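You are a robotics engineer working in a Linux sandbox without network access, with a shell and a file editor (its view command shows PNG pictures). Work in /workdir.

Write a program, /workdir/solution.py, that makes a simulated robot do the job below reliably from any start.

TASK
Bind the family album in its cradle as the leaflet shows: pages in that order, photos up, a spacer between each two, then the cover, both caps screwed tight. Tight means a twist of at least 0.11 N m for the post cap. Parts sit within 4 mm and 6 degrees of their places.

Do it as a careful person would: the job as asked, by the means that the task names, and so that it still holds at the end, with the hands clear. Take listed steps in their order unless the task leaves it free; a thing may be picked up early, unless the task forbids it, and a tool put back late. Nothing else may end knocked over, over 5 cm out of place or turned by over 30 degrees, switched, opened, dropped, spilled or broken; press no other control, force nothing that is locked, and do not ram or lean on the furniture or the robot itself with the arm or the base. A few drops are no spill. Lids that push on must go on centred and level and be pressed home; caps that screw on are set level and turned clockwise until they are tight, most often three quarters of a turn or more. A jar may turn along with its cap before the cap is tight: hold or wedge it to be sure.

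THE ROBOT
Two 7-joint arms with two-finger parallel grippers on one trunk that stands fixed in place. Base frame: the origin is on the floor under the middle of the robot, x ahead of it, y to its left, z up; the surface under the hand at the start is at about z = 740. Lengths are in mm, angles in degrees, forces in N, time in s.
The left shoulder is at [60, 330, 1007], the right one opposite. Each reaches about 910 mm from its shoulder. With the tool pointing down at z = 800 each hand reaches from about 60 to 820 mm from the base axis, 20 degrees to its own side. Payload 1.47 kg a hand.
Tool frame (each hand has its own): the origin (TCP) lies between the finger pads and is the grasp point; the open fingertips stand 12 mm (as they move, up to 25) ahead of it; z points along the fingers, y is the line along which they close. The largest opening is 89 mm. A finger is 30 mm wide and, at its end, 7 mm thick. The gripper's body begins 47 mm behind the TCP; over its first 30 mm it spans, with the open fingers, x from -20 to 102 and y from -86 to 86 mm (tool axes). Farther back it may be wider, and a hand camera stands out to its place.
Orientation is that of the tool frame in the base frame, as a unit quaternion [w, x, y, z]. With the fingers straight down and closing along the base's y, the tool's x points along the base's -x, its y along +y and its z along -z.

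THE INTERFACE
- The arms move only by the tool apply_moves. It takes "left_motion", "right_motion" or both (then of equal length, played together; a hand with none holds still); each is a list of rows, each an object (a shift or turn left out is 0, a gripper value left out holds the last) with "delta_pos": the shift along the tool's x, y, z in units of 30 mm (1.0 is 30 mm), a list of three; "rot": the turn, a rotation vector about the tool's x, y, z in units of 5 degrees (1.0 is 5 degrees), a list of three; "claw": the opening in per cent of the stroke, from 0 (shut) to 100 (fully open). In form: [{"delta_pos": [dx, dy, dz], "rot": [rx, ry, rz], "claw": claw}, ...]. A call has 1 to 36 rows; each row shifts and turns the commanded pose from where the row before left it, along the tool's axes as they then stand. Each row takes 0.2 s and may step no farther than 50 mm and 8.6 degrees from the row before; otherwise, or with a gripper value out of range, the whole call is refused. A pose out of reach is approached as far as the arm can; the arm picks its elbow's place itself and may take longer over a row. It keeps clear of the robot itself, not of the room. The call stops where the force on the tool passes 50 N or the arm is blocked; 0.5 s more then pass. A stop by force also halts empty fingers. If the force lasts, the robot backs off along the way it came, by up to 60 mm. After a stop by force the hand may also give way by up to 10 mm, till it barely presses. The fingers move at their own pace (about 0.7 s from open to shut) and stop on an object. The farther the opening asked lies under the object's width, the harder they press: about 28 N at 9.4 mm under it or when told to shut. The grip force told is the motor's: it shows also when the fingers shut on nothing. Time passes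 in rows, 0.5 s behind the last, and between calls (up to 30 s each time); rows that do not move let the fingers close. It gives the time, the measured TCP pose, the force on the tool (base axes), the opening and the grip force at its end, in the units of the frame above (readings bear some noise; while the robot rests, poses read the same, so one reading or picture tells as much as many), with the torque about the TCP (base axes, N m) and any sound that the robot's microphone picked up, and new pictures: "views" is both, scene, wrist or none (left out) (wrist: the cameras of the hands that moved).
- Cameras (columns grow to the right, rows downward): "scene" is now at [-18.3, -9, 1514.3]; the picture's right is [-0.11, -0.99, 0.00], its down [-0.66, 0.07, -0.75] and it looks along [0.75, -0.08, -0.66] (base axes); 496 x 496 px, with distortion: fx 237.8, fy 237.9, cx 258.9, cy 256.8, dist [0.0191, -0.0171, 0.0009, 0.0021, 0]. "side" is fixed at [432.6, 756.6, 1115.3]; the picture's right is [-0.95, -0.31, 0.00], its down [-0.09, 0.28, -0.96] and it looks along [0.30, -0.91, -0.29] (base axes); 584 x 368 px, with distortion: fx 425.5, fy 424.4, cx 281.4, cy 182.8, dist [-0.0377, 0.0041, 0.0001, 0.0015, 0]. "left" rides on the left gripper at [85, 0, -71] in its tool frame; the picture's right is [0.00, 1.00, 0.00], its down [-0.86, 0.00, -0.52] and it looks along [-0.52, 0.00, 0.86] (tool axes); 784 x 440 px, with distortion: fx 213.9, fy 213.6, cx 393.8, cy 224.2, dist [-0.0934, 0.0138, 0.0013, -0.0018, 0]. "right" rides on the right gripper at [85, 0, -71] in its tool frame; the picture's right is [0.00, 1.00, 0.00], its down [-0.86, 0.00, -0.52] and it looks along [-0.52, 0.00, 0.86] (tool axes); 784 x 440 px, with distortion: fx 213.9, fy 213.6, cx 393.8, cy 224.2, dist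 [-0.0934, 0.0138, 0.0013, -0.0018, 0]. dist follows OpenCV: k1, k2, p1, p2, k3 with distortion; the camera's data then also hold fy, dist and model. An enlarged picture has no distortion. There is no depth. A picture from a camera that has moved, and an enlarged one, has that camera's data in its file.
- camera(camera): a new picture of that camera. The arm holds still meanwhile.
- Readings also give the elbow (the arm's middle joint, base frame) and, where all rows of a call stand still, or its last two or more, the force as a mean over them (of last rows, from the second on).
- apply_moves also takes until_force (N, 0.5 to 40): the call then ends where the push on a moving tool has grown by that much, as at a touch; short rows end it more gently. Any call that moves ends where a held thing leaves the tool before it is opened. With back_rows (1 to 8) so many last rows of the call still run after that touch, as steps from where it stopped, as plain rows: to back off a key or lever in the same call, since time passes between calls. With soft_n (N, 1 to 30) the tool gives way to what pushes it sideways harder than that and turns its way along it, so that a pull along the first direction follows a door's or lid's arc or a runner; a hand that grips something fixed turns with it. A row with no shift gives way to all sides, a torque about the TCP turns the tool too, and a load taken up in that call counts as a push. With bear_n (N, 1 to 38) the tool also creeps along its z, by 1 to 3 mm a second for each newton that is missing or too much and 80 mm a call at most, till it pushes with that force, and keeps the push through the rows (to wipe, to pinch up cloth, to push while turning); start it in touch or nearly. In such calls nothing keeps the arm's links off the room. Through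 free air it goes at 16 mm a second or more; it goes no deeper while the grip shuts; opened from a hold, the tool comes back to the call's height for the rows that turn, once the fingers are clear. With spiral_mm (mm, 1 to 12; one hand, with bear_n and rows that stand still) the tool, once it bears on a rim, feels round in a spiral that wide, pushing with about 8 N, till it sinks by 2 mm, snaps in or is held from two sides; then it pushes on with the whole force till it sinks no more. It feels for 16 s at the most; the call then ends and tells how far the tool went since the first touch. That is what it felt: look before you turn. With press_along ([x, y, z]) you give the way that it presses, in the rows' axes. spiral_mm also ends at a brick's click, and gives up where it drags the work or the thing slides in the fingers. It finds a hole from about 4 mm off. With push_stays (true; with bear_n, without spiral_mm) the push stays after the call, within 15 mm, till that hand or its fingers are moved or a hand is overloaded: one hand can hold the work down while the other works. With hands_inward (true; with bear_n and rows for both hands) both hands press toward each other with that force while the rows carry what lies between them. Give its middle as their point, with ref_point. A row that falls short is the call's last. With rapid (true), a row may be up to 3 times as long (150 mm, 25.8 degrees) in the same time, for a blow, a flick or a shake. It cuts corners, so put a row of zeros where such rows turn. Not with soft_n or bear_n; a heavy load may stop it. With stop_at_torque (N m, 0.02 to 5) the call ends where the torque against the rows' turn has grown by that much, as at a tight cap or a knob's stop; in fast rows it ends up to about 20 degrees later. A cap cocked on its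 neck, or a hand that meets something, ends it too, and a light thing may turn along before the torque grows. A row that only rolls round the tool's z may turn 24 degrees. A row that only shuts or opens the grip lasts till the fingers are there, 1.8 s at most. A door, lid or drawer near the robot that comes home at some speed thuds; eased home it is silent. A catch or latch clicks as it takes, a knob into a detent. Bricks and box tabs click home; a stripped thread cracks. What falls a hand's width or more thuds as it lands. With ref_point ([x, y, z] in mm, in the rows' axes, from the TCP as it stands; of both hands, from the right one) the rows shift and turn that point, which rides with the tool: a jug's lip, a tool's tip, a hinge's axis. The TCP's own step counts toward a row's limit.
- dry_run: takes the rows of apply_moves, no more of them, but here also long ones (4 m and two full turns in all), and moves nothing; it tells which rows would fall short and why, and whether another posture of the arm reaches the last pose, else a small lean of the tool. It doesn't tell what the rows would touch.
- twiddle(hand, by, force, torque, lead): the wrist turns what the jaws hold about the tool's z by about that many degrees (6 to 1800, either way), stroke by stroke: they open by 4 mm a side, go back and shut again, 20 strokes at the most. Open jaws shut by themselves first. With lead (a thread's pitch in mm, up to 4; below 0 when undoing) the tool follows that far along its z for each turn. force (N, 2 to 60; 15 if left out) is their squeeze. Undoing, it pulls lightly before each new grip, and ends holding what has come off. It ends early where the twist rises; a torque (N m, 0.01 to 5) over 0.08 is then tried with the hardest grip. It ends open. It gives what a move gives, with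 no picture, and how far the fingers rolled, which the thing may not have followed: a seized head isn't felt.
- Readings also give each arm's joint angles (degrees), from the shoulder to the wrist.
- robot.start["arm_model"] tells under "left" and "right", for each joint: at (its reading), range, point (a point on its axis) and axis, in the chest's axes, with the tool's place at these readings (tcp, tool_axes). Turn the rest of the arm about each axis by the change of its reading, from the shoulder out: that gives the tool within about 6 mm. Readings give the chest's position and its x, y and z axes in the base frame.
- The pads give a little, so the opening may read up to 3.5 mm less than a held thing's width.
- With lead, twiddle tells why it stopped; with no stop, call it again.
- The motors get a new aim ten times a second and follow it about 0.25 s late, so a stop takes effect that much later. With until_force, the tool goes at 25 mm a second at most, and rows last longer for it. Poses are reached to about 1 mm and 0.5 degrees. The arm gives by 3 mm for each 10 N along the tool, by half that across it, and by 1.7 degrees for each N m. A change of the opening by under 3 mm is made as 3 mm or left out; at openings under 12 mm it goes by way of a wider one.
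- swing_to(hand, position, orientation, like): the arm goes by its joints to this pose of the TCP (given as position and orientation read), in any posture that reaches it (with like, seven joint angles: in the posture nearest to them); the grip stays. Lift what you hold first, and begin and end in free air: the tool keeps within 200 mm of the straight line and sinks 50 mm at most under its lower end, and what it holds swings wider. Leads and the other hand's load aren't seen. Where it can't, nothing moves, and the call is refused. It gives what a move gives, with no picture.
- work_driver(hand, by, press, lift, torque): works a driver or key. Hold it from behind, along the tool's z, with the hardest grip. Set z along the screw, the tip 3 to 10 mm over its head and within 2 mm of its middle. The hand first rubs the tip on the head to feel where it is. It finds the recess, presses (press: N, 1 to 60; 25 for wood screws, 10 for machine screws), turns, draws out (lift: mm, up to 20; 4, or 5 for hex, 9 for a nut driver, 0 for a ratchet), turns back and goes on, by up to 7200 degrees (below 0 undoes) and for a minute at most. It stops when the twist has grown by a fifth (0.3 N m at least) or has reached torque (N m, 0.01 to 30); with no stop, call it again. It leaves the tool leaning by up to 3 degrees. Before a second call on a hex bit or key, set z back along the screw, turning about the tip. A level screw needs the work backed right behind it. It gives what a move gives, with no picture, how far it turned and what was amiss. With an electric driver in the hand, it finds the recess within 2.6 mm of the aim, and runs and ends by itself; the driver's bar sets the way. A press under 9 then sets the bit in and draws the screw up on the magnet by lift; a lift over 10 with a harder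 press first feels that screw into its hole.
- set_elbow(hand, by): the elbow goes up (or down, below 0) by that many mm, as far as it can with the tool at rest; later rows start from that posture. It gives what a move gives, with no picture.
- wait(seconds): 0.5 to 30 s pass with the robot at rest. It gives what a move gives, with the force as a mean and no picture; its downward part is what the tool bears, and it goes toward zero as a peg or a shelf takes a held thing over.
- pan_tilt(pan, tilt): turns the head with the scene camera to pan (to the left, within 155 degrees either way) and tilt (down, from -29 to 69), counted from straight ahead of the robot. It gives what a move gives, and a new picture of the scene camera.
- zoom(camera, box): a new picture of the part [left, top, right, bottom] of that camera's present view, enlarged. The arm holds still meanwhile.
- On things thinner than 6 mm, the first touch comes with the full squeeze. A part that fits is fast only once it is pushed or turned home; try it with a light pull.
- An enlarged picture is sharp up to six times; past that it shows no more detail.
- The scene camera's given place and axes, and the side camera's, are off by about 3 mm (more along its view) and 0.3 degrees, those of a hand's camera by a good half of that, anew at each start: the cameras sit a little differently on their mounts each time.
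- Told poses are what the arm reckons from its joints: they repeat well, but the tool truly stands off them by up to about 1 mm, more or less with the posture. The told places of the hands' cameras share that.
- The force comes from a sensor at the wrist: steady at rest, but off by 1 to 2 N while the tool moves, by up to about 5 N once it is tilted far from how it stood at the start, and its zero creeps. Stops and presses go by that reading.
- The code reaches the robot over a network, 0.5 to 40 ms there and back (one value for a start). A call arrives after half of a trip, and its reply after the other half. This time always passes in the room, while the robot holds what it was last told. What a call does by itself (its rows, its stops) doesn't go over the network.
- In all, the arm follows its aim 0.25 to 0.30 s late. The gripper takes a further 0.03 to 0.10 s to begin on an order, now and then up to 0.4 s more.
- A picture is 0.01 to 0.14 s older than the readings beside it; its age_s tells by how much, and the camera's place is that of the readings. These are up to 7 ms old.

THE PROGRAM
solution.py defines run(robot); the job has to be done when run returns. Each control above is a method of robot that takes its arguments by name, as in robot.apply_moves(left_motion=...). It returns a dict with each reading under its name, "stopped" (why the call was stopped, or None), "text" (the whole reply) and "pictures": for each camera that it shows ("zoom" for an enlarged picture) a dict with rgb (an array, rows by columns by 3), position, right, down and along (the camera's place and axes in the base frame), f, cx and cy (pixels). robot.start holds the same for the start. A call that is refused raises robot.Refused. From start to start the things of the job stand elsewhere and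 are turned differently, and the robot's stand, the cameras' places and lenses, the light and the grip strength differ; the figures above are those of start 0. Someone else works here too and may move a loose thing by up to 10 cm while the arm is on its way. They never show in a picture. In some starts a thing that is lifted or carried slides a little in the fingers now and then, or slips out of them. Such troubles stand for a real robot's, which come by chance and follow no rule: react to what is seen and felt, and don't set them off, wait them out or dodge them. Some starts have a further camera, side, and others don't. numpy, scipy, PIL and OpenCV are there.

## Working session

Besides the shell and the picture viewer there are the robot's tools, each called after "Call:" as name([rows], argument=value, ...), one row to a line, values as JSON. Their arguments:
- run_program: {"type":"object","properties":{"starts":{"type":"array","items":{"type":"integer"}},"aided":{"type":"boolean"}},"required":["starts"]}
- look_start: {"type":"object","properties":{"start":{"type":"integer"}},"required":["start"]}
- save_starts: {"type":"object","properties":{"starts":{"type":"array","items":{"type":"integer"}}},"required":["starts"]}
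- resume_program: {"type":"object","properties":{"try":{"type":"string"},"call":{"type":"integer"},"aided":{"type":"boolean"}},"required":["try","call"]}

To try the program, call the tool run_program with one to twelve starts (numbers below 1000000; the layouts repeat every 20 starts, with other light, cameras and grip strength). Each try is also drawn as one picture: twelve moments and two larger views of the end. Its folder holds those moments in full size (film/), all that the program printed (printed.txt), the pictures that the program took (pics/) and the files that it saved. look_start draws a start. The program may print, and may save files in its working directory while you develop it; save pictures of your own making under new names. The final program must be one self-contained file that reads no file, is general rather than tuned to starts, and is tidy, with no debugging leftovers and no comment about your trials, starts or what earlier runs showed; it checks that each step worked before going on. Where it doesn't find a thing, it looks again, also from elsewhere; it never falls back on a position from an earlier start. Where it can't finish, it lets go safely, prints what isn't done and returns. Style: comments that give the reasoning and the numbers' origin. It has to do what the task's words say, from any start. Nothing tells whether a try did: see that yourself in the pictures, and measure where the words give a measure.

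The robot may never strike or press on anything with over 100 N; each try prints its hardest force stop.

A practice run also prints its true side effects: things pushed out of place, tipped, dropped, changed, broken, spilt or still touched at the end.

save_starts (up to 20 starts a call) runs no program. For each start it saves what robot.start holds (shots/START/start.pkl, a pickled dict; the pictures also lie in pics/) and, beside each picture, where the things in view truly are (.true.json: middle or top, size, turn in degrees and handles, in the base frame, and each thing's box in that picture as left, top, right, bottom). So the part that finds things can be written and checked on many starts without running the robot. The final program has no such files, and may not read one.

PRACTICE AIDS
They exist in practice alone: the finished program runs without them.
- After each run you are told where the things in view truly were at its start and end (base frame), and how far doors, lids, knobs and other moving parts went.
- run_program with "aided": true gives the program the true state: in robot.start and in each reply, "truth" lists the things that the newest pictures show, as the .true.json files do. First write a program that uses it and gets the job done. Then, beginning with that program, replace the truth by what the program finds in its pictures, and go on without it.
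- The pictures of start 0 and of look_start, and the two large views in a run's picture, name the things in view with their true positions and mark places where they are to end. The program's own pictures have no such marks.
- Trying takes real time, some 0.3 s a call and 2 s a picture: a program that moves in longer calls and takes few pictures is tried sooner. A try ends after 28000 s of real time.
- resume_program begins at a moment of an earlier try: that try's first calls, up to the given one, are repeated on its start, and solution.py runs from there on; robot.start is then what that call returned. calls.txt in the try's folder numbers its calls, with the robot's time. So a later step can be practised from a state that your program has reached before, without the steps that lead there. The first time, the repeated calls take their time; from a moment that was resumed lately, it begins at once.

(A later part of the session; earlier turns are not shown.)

```bash
cd /workdir && ls && wc -l src/*.py && cat mk.sh final.sh && cat src/a_geom.py src/b_robot.py
```

```text
aik.py
an1.py
an2.py
bak
col.pk
col.py
e1.py
e2.py
e3.py
e4.py
e5.py
e6.py
expo.py
final.sh
fk.py
gt.pk
h1.py
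h2.py
h3.py
ht.pk
ht.py
ht2.py
hunt.py
hv.py
hz.py
kin.py
lg.sh
mk.sh
mktab.py
mont.py
off.py
pics
qs.py
rect.py
runs
shots
sl.sh
solution.py
src
start0
stats.py
summ.py
t1.py
t10.py
t11.py
t12.py
t13.py
t14.py
t15.py
t16.py
t17.py
t18.py
t19.py
t2.py
t20.py
t21.py
t22.py
t23.py
t24.py
t25.py
t3.py
t4.py
t5.py
t6.py
t7.py
t8.py
t9.py
tile.py
v
xbase.py
    98 src/a_geom.py
   271 src/b_robot.py
   121 src/c_see.py
     1 src/case.py
   230 src/d_things.py
    30 src/dev.py
    25 src/drop.py
   106 src/e_holds.py
   514 src/e_job.py
   514 src/e_job_old.py
   171 src/f2_stray.py
   424 src/f_job.py
   358 src/g_small.py
    11 src/res.py
     1 src/tab.py
    37 src/x0.py
    81 src/x1.py
    16 src/x10.py
    24 src/x11.py
    17 src/x12.py
    36 src/x13.py
    43 src/x2.py
    13 src/x3.py
    14 src/x4.py
    34 src/x5.py
    12 src/x6.py
     9 src/x7.py
    12 src/x8.py
    21 src/x9.py
  3244 total
cat src/a_geom.py src/b_robot.py src/c_see.py src/d_things.py src/e_holds.py src/f_job.py src/f2_stray.py src/g_small.py src/dev.py $@ > solution.py; python -m pyflakes solution.py 2>/dev/null; python -c "import ast;ast.parse(open('solution.py').read())"
cat src/a_geom.py src/b_robot.py src/c_see.py src/d_things.py src/e_holds.py src/f_job.py src/f2_stray.py src/g_small.py | grep -v '^ *DBG(' > solution.py
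python -c "import ast;ast.parse(open('solution.py').read())"; wc solution.py; grep -n 'DBG\|_sys' solution.py
"""Bind the family album: four pages with spacers between them, the cover, two caps.

The right hand lifts each sheet out of the rack from above and passes it to the left
hand, which lays it over the posts from the robot's side (the rack leaves no room for
a level right hand).  The right hand's camera lines holes and posts up meanwhile.
The left hand sets the spacers and the caps under its own camera.

Lengths are in mm and angles in degrees, in the base frame unless said otherwise.
"""
import copy
import itertools
from contextlib import suppress

import cv2
import numpy as np
from scipy.optimize import linear_sum_assignment
from scipy.spatial.transform import Rotation

X, Y, Z = np.eye(3)


class Trouble(Exception):
    """A step did not work."""


class Refusal(Trouble):
    """The robot would not do a call, and nothing moved."""


# ---------------------------------------------------------------- geometry

def unit(v):
    return v / np.linalg.norm(v, axis=-1, keepdims=True)


def turn(axis, degrees):
    return Rotation.from_rotvec(unit(np.asarray(axis, float)) * np.radians(degrees)).as_matrix()


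def heading(v):
    return np.degrees(np.arctan2(v[1], v[0]))


def level(degrees):
    """The level unit vector with this heading."""
    return turn(Z, degrees) @ X


def axes(x, z):
    return np.column_stack([x, np.cross(z, x), z])


class Pose:
    """A place and an orientation.  `a @ b` chains poses or maps points."""

    def __init__(self, p, R=np.eye(3)):
        self.p, self.R = np.array(p, float), np.array(R, float)

    def __matmul__(self, other):
        if isinstance(other, Pose):
            return Pose(self.p + self.R @ other.p, self.R @ other.R)
        return np.asarray(other, float) @ self.R.T + self.p

    def inverse(self):
        return Pose(-self.R.T @ self.p, self.R.T)

    def shifted(self, by):
        return Pose(self.p + by, self.R)

    def at_height(self, z):
        return Pose([self.p[0], self.p[1], z], self.R)

    def backed(self, by):
        """Moved back along its own z."""
        return self.shifted(-by * self.R[:, 2])

    def turned(self, axis, degrees, about=None):
        about = self.p if about is None else about
        R = turn(axis, degrees)
        return Pose(about + R @ (self.p - about), R @ self.R)

    def twist_to(self, other):
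        """The rotation vector (degrees, own axes) that leads to the other orientation."""
        return Rotation.from_matrix(self.R.T @ other.R).as_rotvec(degrees=True)

    def toward(self, other, share):
        R = Rotation.from_rotvec(self.twist_to(other) * share, degrees=True).as_matrix()
        return Pose(self.p + (other.p - self.p) * share, self.R @ R)

    def gap(self, other):
        return np.linalg.norm(other.p - self.p), np.linalg.norm(self.twist_to(other))


def downward(camera_heading, lean=0):
    """Fingers down, the camera on the given side, the tips swung that way by `lean`."""
    x = level(camera_heading)
    return turn(np.cross(x, Z), lean) @ axes(x, -Z)


# ---------------------------------------------------------------- the robot

# Link lengths, read off robot.start["arm_model"] with all joints at zero: (along, across).
UPPER_ARM, FOREARM, WRIST = (293.0, 52.5), (342.5, 77.5), (247.0, 76.0)
FULL_STRETCH = 645   # shoulder to wrist; the straight arm spans 648.8
EASY_STRETCH = 628   # up to here the elbow is bent enough to follow rows well
STROKE = 89.0        # the largest opening
TIP = 24.0           # nearly shut fingertips stand this far ahead of the TCP
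ROW_TIME = 0.2
LENS = np.array([85.0, 0, -71])   # a hand's camera in the tool frame; it looks 31 degrees inward


class Hand:
    """One arm with its gripper.  Rows are relative, so it keeps the commanded pose."""

    def __init__(self, cell, name):
        self.cell, self.name = cell, name
        self.side = 1 if name == "right" else -1
        model = cell.state["arm_model"][name]
        self.low, self.high = np.array(model["range"]).T
        self.shoulder = np.array(cell.state["chest position"]) + model["point"][0]
        self.aim = self.pose
        self.mount_error = np.zeros(3)   # of its camera, in the tool's axes
        self.load = None                 # the pose of what it holds, in the tool frame
        self.way_back = []               # the poses passed since that was taken

    def read(self, what):
        return np.array(self.cell.state[f"{self.name}_{what}"], float)

    @property
    def pose(self):
        w, x, y, z = self.read("orientation")
        return Pose(self.read("position"), Rotation.from_quat([x, y, z, w]).as_matrix())

    @property
    def width(self):
        return float(self.read("width"))

    @property
    def holds(self):
        return self.load is not None and self.width > 1

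    def stretch(self, pose):
        """The least distance from shoulder to wrist with which a pose can be held."""
        d = pose.backed(WRIST[0]).p - self.shoulder
        along = d @ pose.R[:, 2]
        return np.hypot(along, np.sqrt(d @ d - along ** 2) - WRIST[1])

    def least_lean(self, *pose_makers, least=0):
        """The least lean with which all these poses (functions of it) are in easy reach."""
        leans = range(least, 37, 2)
        stretch = [max(self.stretch(make(lean)) for make in pose_makers) for lean in leans]
        return leans[np.argmin(np.maximum(stretch, EASY_STRETCH))]

    def azimuth(self, point):
        return heading(point - self.shoulder)

    def postures(self, pose):
        """All joint sets that reach a pose, with elbow and wrist places.

        The last joint fixes the wrist.  The forearm then has to be square to the sixth
        axis and at a known angle to the line from the shoulder, which leaves two ways.
        """
        def dot(a, b):
            return (a * b).sum(-1, keepdims=True)

        def angle(a, b, about):
            return np.arctan2(dot(np.cross(a, b), about), dot(a, b))

        x, y, z = pose.R.T
        q7 = np.radians(np.arange(-174, 175, 1.0))[:, None]
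        c, s = np.cos(q7 * self.side), np.sin(q7 * self.side)
        x6, y6 = s * y - c * x, -s * x - c * y
        wrist = pose.p - WRIST[0] * z + WRIST[1] * x6
        span = np.linalg.norm(wrist - self.shoulder, axis=1, keepdims=True)
        line = (wrist - self.shoulder) / span
        upper, fore = np.hypot(*UPPER_ARM), np.hypot(*FOREARM)
        found = []
        with np.errstate(invalid="ignore"):
            cone = (np.arccos((fore ** 2 + span ** 2 - upper ** 2) / (2 * fore * span))
                    + np.arctan2(FOREARM[1], FOREARM[0]))
            a, b = dot(line, z), dot(line, x6)
            for way, flip in itertools.product((1, -1), repeat=2):
                q6 = -np.arctan2(b, a) - way * np.arccos(np.cos(cone) / np.hypot(a, b))
                z5 = np.cos(q6) * z - np.sin(q6) * x6
                x4 = np.cos(cone) * unit(z5 - dot(z5, line) * line) - np.sin(cone) * line
                y4 = np.cross(z5, x4)
                elbow = wrist - FOREARM[0] * z5 + FOREARM[1] * x4
                up = unit(elbow - self.shoulder)
                z3 = (UPPER_ARM[0] * up - UPPER_ARM[1] * np.cross(y4, up)) / upper
                q1 = np.arctan2(flip * z3[:, 1:2], flip * z3[:, :1])
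                y2 = np.hstack([-np.sin(q1), np.cos(q1), 0 * q1])
                q = np.degrees(np.hstack([
                    self.side * q1, flip * np.arccos(z3[:, 2:]), self.side * angle(y2, y4, z3),
                    angle(z3, z5, y4) % (2 * np.pi), self.side * angle(y4, y6, z5),
                    (q6 + np.pi) % (2 * np.pi) - np.pi, q7]))
                found.append(np.hstack([q, elbow])[((q > self.low) & (q < self.high)).all(1)])
        found = np.vstack(found)
        return found[:, :7], found[:, 7:]

    def swing_once(self, pose):
        """Go by the joints, into the plainest posture: elbow up, joints off their ends."""
        q, elbow = self.postures(pose)
        if not len(q):
            raise Trouble(f"the {self.name} hand cannot reach {pose.p.round()}")
        room = np.minimum(q - self.low, self.high - q).min(1)
        # A sixth joint below zero would hang the wrist under a level tool.
        merit = np.minimum(room, 45) + elbow[:, 2] / 5 - np.abs(q[:, 2]) / 4 - 200 * (q[:, 5] < 10)
        x, y, z, w = Rotation.from_matrix(pose.R).as_quat()
        reply = self.cell.call("swing_to", hand=self.name, position=pose.p.tolist(),
                               orientation=[w, x, y, z], like=q[np.argmax(merit)].tolist())
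        self.arrive(pose, reply["stopped"])

    def swing(self, pose):
        """A swing that would stray too far is refused: then untwist the arm and come nearer."""
        for _ in range(3):
            with suppress(Refusal):
                return self.swing_once(pose)
            with suppress(Trouble):
                self.swing_once(self.aim)
            way = (pose.p - self.aim.p) * [1, 1, 0]
            self.move(self.aim.shifted(way * 90 / max(np.linalg.norm(way), 90)))
        self.swing_once(pose)

    def move(self, *poses, speed=200, spin=40, width=None, **stops):
        """Go straight through the poses (mm/s, degrees/s).  With a stop condition,
        tell whether it was met; any other stop is trouble."""
        rows, last = [], self.aim
        for goal in poses:
            far, round_ = last.gap(goal)
            count = max(1, int(np.ceil(max(far / speed, round_ / spin) / ROW_TIME - 0.01)))
            start = last
            for i in range(count):
                # The robot takes rows to a tenth of a mm and degree; the rest goes into the next.
                step = start.toward(goal, (i + 1) / count)
                shift, twist = (last.inverse() @ step.p).round(1), last.twist_to(step).round(1)
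                last = last @ Pose(shift, Rotation.from_rotvec(twist, degrees=True).as_matrix())
                row = {"delta_pos": (shift / 30).tolist(), "rot": (twist / 5).tolist()}
                if width is not None:
                    row["claw"] = min(100, 100 * width / STROKE)
                rows.append((row, last))
        for first in range(0, len(rows), 36):
            part = rows[first:first + 36]
            motion = {f"{self.name}_motion": [row for row, _ in part]}
            stopped = self.cell.call("apply_moves", **motion, **stops)["stopped"]
            if "bear_n" in stops or stops and "asked" in (stopped or ""):
                self.aim = self.pose
                return True
            self.arrive(part[-1][1], stopped)
        return False

    def arrive(self, goal, stopped):
        far, round_ = self.pose.gap(goal)
        if stopped or far > 6 or round_ > 3:
            self.aim = self.pose
            raise Trouble(f"the {self.name} hand did not get to {goal.p.round()}: "
                          f"{stopped or f'{far:.0f} mm and {round_:.0f} degrees short'}")
        self.aim = goal

    def raise_elbow(self):
        """Rows may leave the elbow thrown inward, in the other arm's way."""
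        with suppress(Refusal):
            self.cell.call("set_elbow", hand=self.name, by=200)

    def grip(self, width):
        self.move(self.aim, width=width)

    def carry(self, *poses, **pace):
        self.move(*poses, **pace)
        self.way_back += poses

    def put_back(self):
        """Go back the way it came, and feel for the end."""
        place, *way = self.way_back
        self.rise(way[-1].p[2] if way else 0)
        self.move(*way[::-1], speed=100, spin=30)
        self.move(place, until_force=3)
        self.load = None

    def within_reach(self, pose):
        """The pose drawn in toward the shoulder as far as the reach asks for."""
        for _ in range(30):
            if self.stretch(pose) > EASY_STRETCH:
                pose = pose.shifted(-10 * level(self.azimuth(pose.p)))
        return pose

    def rise(self, z):
        try:
            self.move(self.within_reach(self.aim.at_height(max(z, self.aim.p[2]))))
        except Trouble:
            # Close to the trunk the arm may stop a little short, which is high enough.
            if self.pose.p[2] < z - 50:
                raise


def tones(rgb):
    """Brightness and two colour ratios, as logarithms: contrasts then hold in any light."""
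    r, g, b = np.moveaxis(np.log(rgb.astype(np.float32) + 16), -1, 0)
    return np.dstack([(r + g + b) / 3, r - g, g - b])


class View:
    """A picture with its camera's geometry."""

    def __init__(self, picture, camera):
        self.rgb, self.camera = picture["rgb"], camera
        self.tones = tones(self.rgb)
        self.pose = Pose(picture["position"],
                         np.column_stack([picture[k] for k in ("right", "down", "along")]))
        self.f = np.array([picture["f"], picture.get("fy", picture["f"])])
        self.centre = np.array([picture["cx"], picture["cy"]])
        self.dist = picture.get("dist")

    def project(self, points):
        q = (np.asarray(points, float) - self.pose.p) @ self.pose.R
        xy = q[..., :2] / np.maximum(q[..., 2:], 1)
        if self.dist is not None:
            # Only used to aim a zoom, so the radial terms are enough.
            r2 = np.minimum((xy ** 2).sum(-1, keepdims=True), 5)
            xy = xy * (1 + self.dist[0] * r2 + self.dist[1] * r2 ** 2)
        return self.centre + self.f * xy

    def scale(self, point):
        """Pixels to the mm at a point."""
        return self.f[0] / max((point - self.pose.p) @ self.pose.R[:, 2], 1)


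class Cell:
    """The robot with its latest readings and its cameras."""

    def __init__(self, robot):
        self.robot, self.state = robot, dict(robot.start)
        self.left, self.right = Hand(self, "left"), Hand(self, "right")
        self.hands = {"left": self.left, "right": self.right}
        self.cameras = {name: View(shot, name) for name, shot in robot.start["pictures"].items()}
        self.mounts = {name: hand.pose.inverse() @ self.cameras[name].pose
                       for name, hand in self.hands.items()}

    def call(self, control, **arguments):
        try:
            reply = getattr(self.robot, control)(**arguments)
        except self.robot.Refused as why:
            raise Refusal(f"{control} was refused: {why}") from None
        self.state.update(reply)
        return reply

    def turn_head(self, point):
        d = point - self.cameras["scene"].pose.p
        tilt = np.degrees(np.arctan2(-d[2], np.hypot(d[0], d[1])))
        reply = self.call("pan_tilt", pan=float(heading(d)), tilt=float(min(tilt, 68)))
        self.cameras["scene"] = View(reply["pictures"]["scene"], "scene")

    def look(self, camera, points, margin):
        """An enlarged picture that holds the points and a margin round them."""
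        whole = self.cameras[camera]
        if camera in self.hands:
            whole.pose = self.hands[camera].pose @ self.mounts[camera]
        ring = margin * np.array([level(a) for a in range(0, 360, 45)])
        pixels = whole.project((np.reshape(points, (-1, 1, 3)) + ring).reshape(-1, 3))
        size = np.array(whole.rgb.shape[1::-1])
        low, high = np.clip(pixels.min(0), 0, size), np.clip(pixels.max(0), 0, size)
        half = np.maximum(high - low, size / 6) / 2   # pictures are sharp up to six times
        middle = np.clip((low + high) / 2, half, size - half)
        box = np.round([*(middle - half), *(middle + half)]).astype(int).tolist()
        view = View(self.call("zoom", camera=camera, box=box)["pictures"]["zoom"], camera)
        if camera in self.hands:
            hand = self.hands[camera]
            view.pose = view.pose.shifted(hand.pose.R @ hand.mount_error)
        return view
```

```bash
cd /workdir && cat src/f_job.py
```

```text
# ---------------------------------------------------------------- the job

class Job:
    def __init__(self, robot):
        self.cell = Cell(robot)
        self.left, self.right = self.cell.left, self.cell.right
        self.sheets = []          # those still to come
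        self.top = None           # the last one laid
        self.stack_top = BACK_TOP
        self.spine = None         # the posts' frame, as last seen
        self.tray = None
        self.rack = None          # its middle
        self.table_edge = None    # its x; felt only where a fallen sheet calls for it
        self.vacant = None        # a place on its rails from which a spacer was taken
        self.capped = []          # the posts that bear a tight cap
        self.riding = 0           # the album's side that stands too high: -1 near, 1 far
        self.again = 0            # how often the present step has gone wrong
        self.let_go = False       # whether its part has been left on the posts

    # ------------------------------------------------------------ trouble

    def attempt(self, name, step):
        """Do a step, afresh after each trouble; tells whether it is done."""
        self.let_go = False
        for self.again in range(8):
            try:
                step()
                return True
            except (Trouble, ValueError, cv2.error) as why:
                print(f"{name}: {why}")
                DBG('TROUBLE', name, why)
            self.clear(keep_sheet=True)
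        return False

    def clear(self, keep_sheet=False):
        """Put back what the hands hold, and take them out of the way.  A sheet that has
        got as far as the handover is kept as long as there is hope."""
        for hand in sorted((self.left, self.right), key=lambda hand: hand.holds):
            try:
                if keep_sheet and hand.holds and (self.sheet_offered or self.sheet_passed):
                    continue
                if hand.holds:
                    hand.put_back()
                if not self.parked(hand):
                    hand.load = None
                    hand.grip(hand.width + 8)
                    hand.move(hand.aim.backed(70), speed=80)
            except Trouble as why:
                print(why)
            try:
                self.park(hand)
            except Trouble as why:
                print(why)

    @property
    def sheet_offered(self):
        return self.right.holds and (self.right.pose @ self.right.load).gap(HANDOVER)[0] < 15

    @property
    def sheet_passed(self):
        return self.left.holds and self.left.width < 10

    def check_hold(self, hand, width, name):
        # The pads give, so the opening may read less than a thick thing's width.
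        if not max(width / 2, width - 4) < hand.width < width + 4:
            raise Trouble(f"{name} is not in the {hand.name} hand")

    # ------------------------------------------------------------ finding

    def rest(self, hand):
        """Out to the side, an arm is in the way of neither the other nor the head.
        A swing does not tip a load, so the left hand stays level with a sheet."""
        if hand is self.left and self.sheet_passed:
            return Pose([430, 560, TABLE + 380], turn(Z, 50) @ (HANDOVER @ SIDE_GRIP).R)
        return Pose([330, -480 * hand.side, TABLE + 360], downward(0))

    def parked(self, hand):
        return hand.aim.gap(self.rest(hand))[0] < 5

    def park(self, hand):
        if not self.parked(hand):
            hand.rise(TABLE + 320 + 60 * hand.holds)
            hand.swing(self.rest(hand))

    def overviews(self):
        """Pictures of the whole table, each from another place."""
        table = [[400, -520, TABLE], [400, 540, TABLE],
                 [1100, -400, TABLE + 270], [1100, 400, TABLE + 270]]
        self.park(self.right)
        self.park(self.left)
        for aside in (0, 200):
            self.cell.turn_head(np.array([650, aside, TABLE + 60]))
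            yield self.cell.look("scene", table, aside)
        for hand in (self.right, self.left):
            if not hand.holds:
                hand.swing(Pose([400, -150 * hand.side, TABLE + 400], downward(0, 55)))
                yield self.cell.look(hand.name, table, 0)
                self.park(hand)

    def seek(self, what, finder):
        for view in self.overviews():
            found = finder(view)
            if found is not None:
                self.park(self.right)
                self.park(self.left)
                return found
        raise Trouble(f"{what} cannot be seen")

    def see_leaflet(self, view):
        guess = Pose([900, 0, TABLE + 131], turn(Y, 30) @ axes(-Y, -X))   # it leans back by 30 degrees
        score, pose = scan(view, LEAFLET, guess, 320, 8, spread(36, 3), WHITE)[0]
        view = self.cell.look(view.camera, pose @ LEAFLET.rim, 30)
        pose, share = refine(view, LEAFLET, pose, (8, 8, 8, 2, 1, 3), 10)
        colours = read_leaflet(view, pose)
        DBG(score, share, np.array(colours).ravel())
        # Above this brightness a colour is clipped; another camera may show it better.
        clipped = max(colour[0] for colour in colours) > 5.35 + 0.1 * self.again
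        return colours if score > 0.65 and share > 0.6 and not clipped else None

    def see_rack(self, view):
        """The clearest sheet gives the rack's line, along which the others stand.  They are
        matched to the leaflet all at once: a cast of the light then cancels out."""
        def tint(image):
            return np.max([sheet.tint(image) for sheet in self.sheets], axis=0)

        outline = sheet_end(28, 4)
        _, first = scan(view, outline, standing(580, -280), 280, 4, spread(40, 4), tint)[0]
        line = turn(Z, heading(first.R[:, 1]) - 90)
        view = self.cell.look(view.camera, [first @ [90, 0, 0] + x * line[:, 0] for x in (-150, 150)], 90)
        # A photo's edge may outscore a dark sheet, so some spare outlines take part.
        scores, poses = zip(*scan(view, outline, first, (200, 14), 2, spread(4, 2), tint, line,
                                  len(self.sheets) + 3, 24))
        gaps = colour_gaps([sheet.colour for sheet in self.sheets], [sheet_colour(view, pose) for pose in poses])
        matches = linear_sum_assignment(gaps - scores)[1]
        DBG([(round(scores[i], 2), round(gaps[k, i], 2)) for k, i in enumerate(matches)])
        if min(scores[i] for i in matches) < 0.45:
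            return None
        for sheet, i in zip(self.sheets, matches):
            sheet.pose = poses[i]
        self.rack = np.mean([sheet.pose.p for sheet in self.sheets], axis=0)
        return True

    def see_tray(self, view):
        anywhere = Pose([620, 200, RAIL_TOP])
        score, tray = scan(view, TRAY, anywhere, 320, 5, spread(45, 3), pale_wood)[0]
        DBG(score, tray)
        return tray if score > 0.5 else None

    def see_album(self, view, guess, reach, turns, step, least):
        """The posts' frame, from the topmost sheet or else from the endpaper."""
        outline, tint, to_posts = ENDPAPER, WHITE, Pose([0, 88.4, 0])
        if self.top is not None:
            outline, tint, to_posts = SHEET, self.top.tint, SHEET_HOLES
        guess = guess.at_height(self.stack_top) @ to_posts.inverse()
        found = locate(view, outline, guess, reach, turns, step, (5, 5, 0, 0, 0, 4), tint, least=least)
        return None if found is None else (found @ to_posts).at_height(POST_TIP)

    def find_album(self):
        anywhere = Pose([620, 90, 0])
        self.spine = self.seek("the album", lambda view: self.see_album(view, anywhere, 300, 30, 4, 0.55))

    def view_album(self):
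        """Look down on the album with the right hand, and seek it if it is gone."""
        hand = self.right
        self.park(self.left)
        for _ in range(2):
            hand.rise(TABLE + 200)
            hand.move(overhead(hand, self.spine @ [0, -55, -7], 210 + 10 * self.again), width=STROKE)
            view = self.cell.look("right", self.spine @ SHEET_HOLES.inverse() @ SHEET_CORNERS, 45)
            spine = self.see_album(view, self.spine, 20, 4, 2, 0.3)
            if spine is not None:
                self.spine = spine
                return view
            self.find_album()
        raise Trouble("the album cannot be seen from above")

    def see_posts(self, camera, reach, posts=PAIR):
        view = self.cell.look(camera, self.spine @ posts, reach + 8)
        spine = find_posts(view, self.spine.at_height(POST_TIP), reach, self.stack_top, posts)
        if spine is None:
            raise Trouble("the posts are not where they were")
        self.spine = spine

    def calibrate(self, hand):
        """A hand's camera sits up to 4 mm off its told place.  Seen at three rolls of
        the wrist, the endpaper seems to circle by that error; its height gives the rest."""
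        paper = self.spine.at_height(BACK_TOP) @ Pose([0, -88.4, 0])

        def pose(lean, roll=0):
            return Pose(paper.p, downward(hand.azimuth(paper.p), lean) @ turn(Z, roll)).backed(65)

        lean = hand.least_lean(pose)
        hand.move(pose(lean).at_height(TABLE + 280).shifted([-80, 0, 0]), width=STROKE)
        rows, seen = [[0, 0, 10, 0, 0, 0]], [[10 * BACK_TOP]]
        for roll in (0, 75, -75):
            hand.move(pose(lean, roll))
            view = self.cell.look(hand.name, paper @ ENDPAPER.rim, 20)
            found = locate(view, ENDPAPER, paper, 21, 2, 3, (5, 5, 5, 0, 0, 3), WHITE, least=0.4)
            if found is None:
                raise Trouble("the album has moved")
            rows.append(np.hstack([np.eye(3), -hand.pose.R]))
            seen.append(found.p)
        solution, misfit = np.linalg.lstsq(np.vstack(rows), np.concatenate(seen), rcond=None)[:2]
        DBG(solution, misfit)
        if misfit[0] > 4:
            raise Trouble("the album has moved")
        hand.mount_error += solution[3:]
        hand.move(pose(lean))
        self.park(hand)
        self.spine = upright(Pose(solution[:3], found.R), POST_TIP) @ Pose([0, 88.4, 0])

    def get_ready(self):
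        colours = self.seek("the leaflet", self.see_leaflet)
        self.sheets = [Sheet(f"page {i + 1}", colour, PAGE) for i, colour in enumerate(colours[:4])]
        self.sheets.append(Sheet("the cover", colours[4], COVER))
        self.tray = self.seek("the tray", self.see_tray)
        self.find_album()
        self.calibrate(self.left)
        self.calibrate(self.right)

    def check_stack(self, hand, outline, thickness, tint):
        """A sheet or spacer has to lie flat on the stack: only with both posts through
        its holes can it lie that low.  If so, it counts to the stack."""
        guess = self.spine.at_height(self.stack_top + thickness)
        view = self.cell.look(hand.name, guess @ outline.rim, 32)
        found = locate(view, outline, guess, (10, 28), 3, 1, (2, 2, 4, 0, 2, 2), tint, least=0.35)
        if found is None or np.abs((found @ PAIR)[:, 2] - guess.p[2]).max() > 4:
            raise Trouble("it does not lie on the posts")
        self.stack_top += thickness
        self.spine = upright(found, POST_TIP)

    # ------------------------------------------------------------ sheets

    def add_sheet(self):
        sheet, hand = self.sheets[0], self.right
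        if self.let_go:
            hand.move(overhead(hand, self.spine.p, 210 + 15 * self.again), width=STROKE)
        else:
            if self.sheet_passed:
                self.view_album()
                self.park(hand)
                self.left.swing(HANDOVER @ SHEET_HOLES @ self.left.load.inverse())
            else:
                if not self.sheet_offered:
                    self.draw_sheet(sheet)
                self.pass_sheet(sheet)
            self.lay_sheet(sheet)
        self.check_stack(hand, BOUND_END, sheet.thickness, sheet.tint)
        self.top = self.sheets.pop(0)
        hand.rise(TABLE + 300)

    def reach_into_rack(self, sheet):
        """Set the right hand's fingers astride a sheet in its slot; gives the plan to draw it."""
        hand = self.right
        if sheet.pose is None:
            self.seek(sheet.name, self.see_rack)
        grip = plan_draw(hand, sheet.pose)[0]
        # From 35 mm before the sheet the camera sees its face, and so its lean.
        lookout = (sheet.pose @ grip).shifted(75 * Z + 35 * sheet.pose.R[:, 2]).turned(sheet.pose.R[:, 1], -15)
        self.park(self.left)
        self.park(hand)
        hand.swing(lookout.shifted([-50, 0, 50]))
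        hand.move(lookout, width=18)
        view = self.cell.look("right", sheet.pose @ SHEET_CORNERS, 35)
        nearby = [other.colour for other in self.sheets if other.pose.gap(sheet.pose)[0] < 105]
        guess, sheet.pose = sheet.pose, None
        score, guess = scan(view, sheet_end(60, 5), guess, 20, 1.5, spread(4, 1), sheet.tint)[0]
        pose, share = refine(view, sheet_end(130, 12), guess, (1.5, 4, 6, 3, 4, 0), 3)
        gaps = colour_gaps(nearby, [sheet_colour(view, pose)])
        DBG(score, share, pose @ [90, 0, 0], np.degrees(np.arcsin(pose.R[2, 2])), gaps.ravel(), sheet.name)
        # Should the rack have been shifted, this would be a neighbour, whose colour fits
        # better by 0.06 or more; the cameras' own differences make up to 0.02.
        if score < 0.35 or share < 0.6 or gaps[0] > gaps.min() + 0.02 + 0.004 * self.again:
            raise Trouble("it is not where it was seen")
        sheet.pose = pose = pose.shifted((RACK_TOP - (pose @ [90, 0, 0])[2]) * Z)
        pose = pose.backed(sheet.thickness / 2)
        grip, hold, free, out = plan_draw(hand, pose)
        # The sheets lean back, so the gap behind may be the narrower: keep 2 mm forward.
        astride = Pose((pose @ grip).p + 2 * pose.R[:, 2], hold.R)
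        hand.move(astride.shifted(34 * pose.R[:, 0]), speed=100)
        if hand.move(astride, until_force=5):
            raise Trouble("the fingers met something beside it")
        return grip, hold, free, out

    def draw_sheet(self, sheet):
        """Take a sheet with the right hand and bring it to the handover."""
        hand = self.right
        reach = self.reach_into_rack if sheet.lost_at is None else self.reach_for_stray
        grip, hold, free, out = reach(sheet)
        hand.move(hold, speed=30, width=8)
        hand.grip(0)
        self.check_hold(hand, sheet.thickness, "it")
        hand.load, hand.way_back = grip.inverse(), [hold]
        # Draw it in before turning it, which takes reach.
        near = Pose([440, -230, out.p[2]], out.R)
        path = [lifted(near.toward(HANDOVER @ grip, share), grip, CARRY_HEIGHT - 20 * share ** 2)
                for share in np.linspace(0, 1, 11)]
        hand.carry(free, speed=50)
        hand.carry(out, speed=100, spin=30)
        hand.raise_elbow()
        hand.carry(*path)
        self.check_hold(hand, sheet.thickness, "it")

    def pass_sheet(self, sheet):
        """From the right hand to the left, whose camera first sees how it hangs."""
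        left, right = self.left, self.right
        right.raise_elbow()
        guess = right.pose @ right.load
        for back, aside in ((75, 160), (100, 120), (50, 200)):
            left.swing((guess @ SIDE_GRIP).backed(back).shifted(aside * Y))
            view = self.cell.look("left", guess @ SHEET_CORNERS, 40)
            pose = locate(view, SHEET, guess, 36, 20, 3, (5, 5, 1, 0, 0, 4), sheet.tint, guess.R, 0.27)
            if pose is not None:
                break
        else:
            raise Trouble("it cannot be seen in the right hand")
        take = pose.backed(sheet.thickness / 2) @ SIDE_GRIP
        # The upper arm passes the upright here, where rows may spin the shoulder to its end.
        left.swing(take.backed(75))
        left.grip(30)
        left.move(take, speed=80)
        left.grip(0)
        self.check_hold(left, sheet.thickness, "it")
        left.load, right.load = left.pose.inverse() @ pose @ SHEET_HOLES, None
        # Should all else fail, it can be left lying on top of the posts.
        left.way_back = [self.over_posts(sheet, z) for z in (POST_TIP, TABLE + 250)]
        right.grip(30)
        right.move(right.aim.backed(40), right.aim.backed(40).shifted([-40, -170, -30]))

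    def over_posts(self, sheet, z, aside=0):
        """The left hand's pose with the sheet's underside this high at the holes."""
        place = self.spine.at_height(z + sheet.thickness) @ Pose([0, aside, 0], turn(X, -LAY_TILT))
        return place @ self.left.load.inverse()

    def see_holes(self, sheet):
        """How the sheet lies in the left hand; the wider search is for one that has slid."""
        guess = self.left.pose @ self.left.load
        for reach, turns in ((8, 4), (45, 20)):
            view = self.cell.look("right", guess @ PAIR, reach + 22)
            found = locate(view, BOUND_END, guess, reach, turns, 1.5, (3, 3, 3, 0, 0, 3),
                           sheet.tint, guess.R, 0.3)
            if found is not None:
                found, share = refine(view, HOLES, found, (1, 1, 2, 0, 0, 1), 1)
                DBG(share, guess.inverse() @ found)
                if share > 0.7:
                    self.left.load = self.left.pose.inverse() @ found
                    return
        raise Trouble("its holes cannot be seen")

    def line_up(self, place, see):
        """Bring the holes of what the left hand holds over the posts, look and correct.
        Holes of 8 mm take the posts' 3.4 mm tips from 2.3 mm off."""
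        hand = self.left
        for _ in range(4):
            hand.move(place(POST_TIP + 11), place(POST_TIP + 4.5), speed=60)
            see()
            off = np.abs(hand.pose @ hand.load @ PAIR - self.spine @ PAIR)[:, :2].max()
            DBG(off)
            if off < 0.85:
                break
        if off > 1.5:
            raise Trouble("it does not stay over the posts")

    def lay_sheet(self, sheet):
        left, right = self.left, self.right
        beside = self.over_posts(sheet, POST_TIP + 25, -38)
        left.move(beside.at_height(TABLE + 270))
        left.move(beside)
        lookout = overhead(right, self.spine @ [0, -5, 0], 210)
        right.move(lookout.shifted(60 * Z), lookout, width=STROKE)
        self.see_posts("right", 15)
        left.move(self.over_posts(sheet, POST_TIP + 16), speed=80)
        self.see_holes(sheet)
        self.line_up(lambda z: self.over_posts(sheet, z), lambda: self.see_holes(sheet))
        free = left.read("ft_torque")
        left.move(self.over_posts(sheet, max(self.stack_top + 3.5, BACK_TOP + 9)), speed=15)
        DBG(left.read("ft_torque") - free)
        # Caught on a post's tip, the sheet twists the hand with some 0.4 N m.
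        if (left.read("ft_torque") - free) @ self.spine.R[:, 0] > 0.25:
            raise Trouble("it does not go over the posts")
        bound, left.load, self.let_go = left.pose @ left.load, None, True
        left.grip(sheet.thickness + 5)
        # Slide out under the free end: drawn back, the finger would let the sheet tip off a post.
        out = left.aim.shifted(-76 * bound.R[:, 1]).turned(bound.R[:, 0], 2, bound.p)
        left.move(out, speed=100)
        left.move(out.backed(70), out.backed(70).shifted([0, 60, 120]))

    def nudge(self, hand, start, end, facing):
        """Push the album with the sides of the open fingers, 16 mm from their middle."""
        def beside(point, lean):
            return pinch(point - 16 * unit(end - start), facing, lean)

        lean = hand.least_lean(lambda lean: beside(start, lean))
        hand.move(beside(start, lean).shifted(45 * Z), width=70)
        if hand.move(beside(start, lean), until_force=4):
            raise Trouble("the fingers met something beside the album")
        hand.move(beside(end, lean), speed=10, until_force=3)
        hand.move(beside(start, lean), beside(start, lean).shifted(45 * Z), speed=80)

    def square_up(self):
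        """The finger drags the loose album a little with each sheet: push it home again."""
        for pushes in range(4):
            view = self.view_album()
            guess = self.spine.at_height(FENCE_TOP) @ Pose([0, 15, 0])
            home = locate(view, FENCE, guess, (6, 22), 3, 2, (3, 3, 0, 0, 0, 3), pale_wood, least=0.35)
            if home is None:
                raise Trouble("the cradle cannot be seen")
            creep = (home.inverse() @ self.spine.p)[1]
            DBG(home.inverse() @ self.spine)
            if creep > -1.5 - 0.3 * pushes:
                return
            # The sheets' free ends lie 168 mm from the posts.
            self.nudge(self.right, *(home @ [[0, y - 168, -1] for y in (creep - 8, 1.5)]), heading(home.R[:, 1]))
        raise Trouble("the album does not go home in its cradle")

    def push_off_fence(self, side):
        """One side of the album rides on the cradle's fence: push it in, just over the fence."""
        self.view_album()
        self.park(self.right)
        path = self.spine.at_height(FENCE_TOP + 2) @ [[side * (65 + x), -40, 0] for x in (14, -7)]
        self.left.move(overhead(self.left, self.spine.p, 260))
        self.nudge(self.left, *path, heading(self.spine.R[:, 0]))
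```

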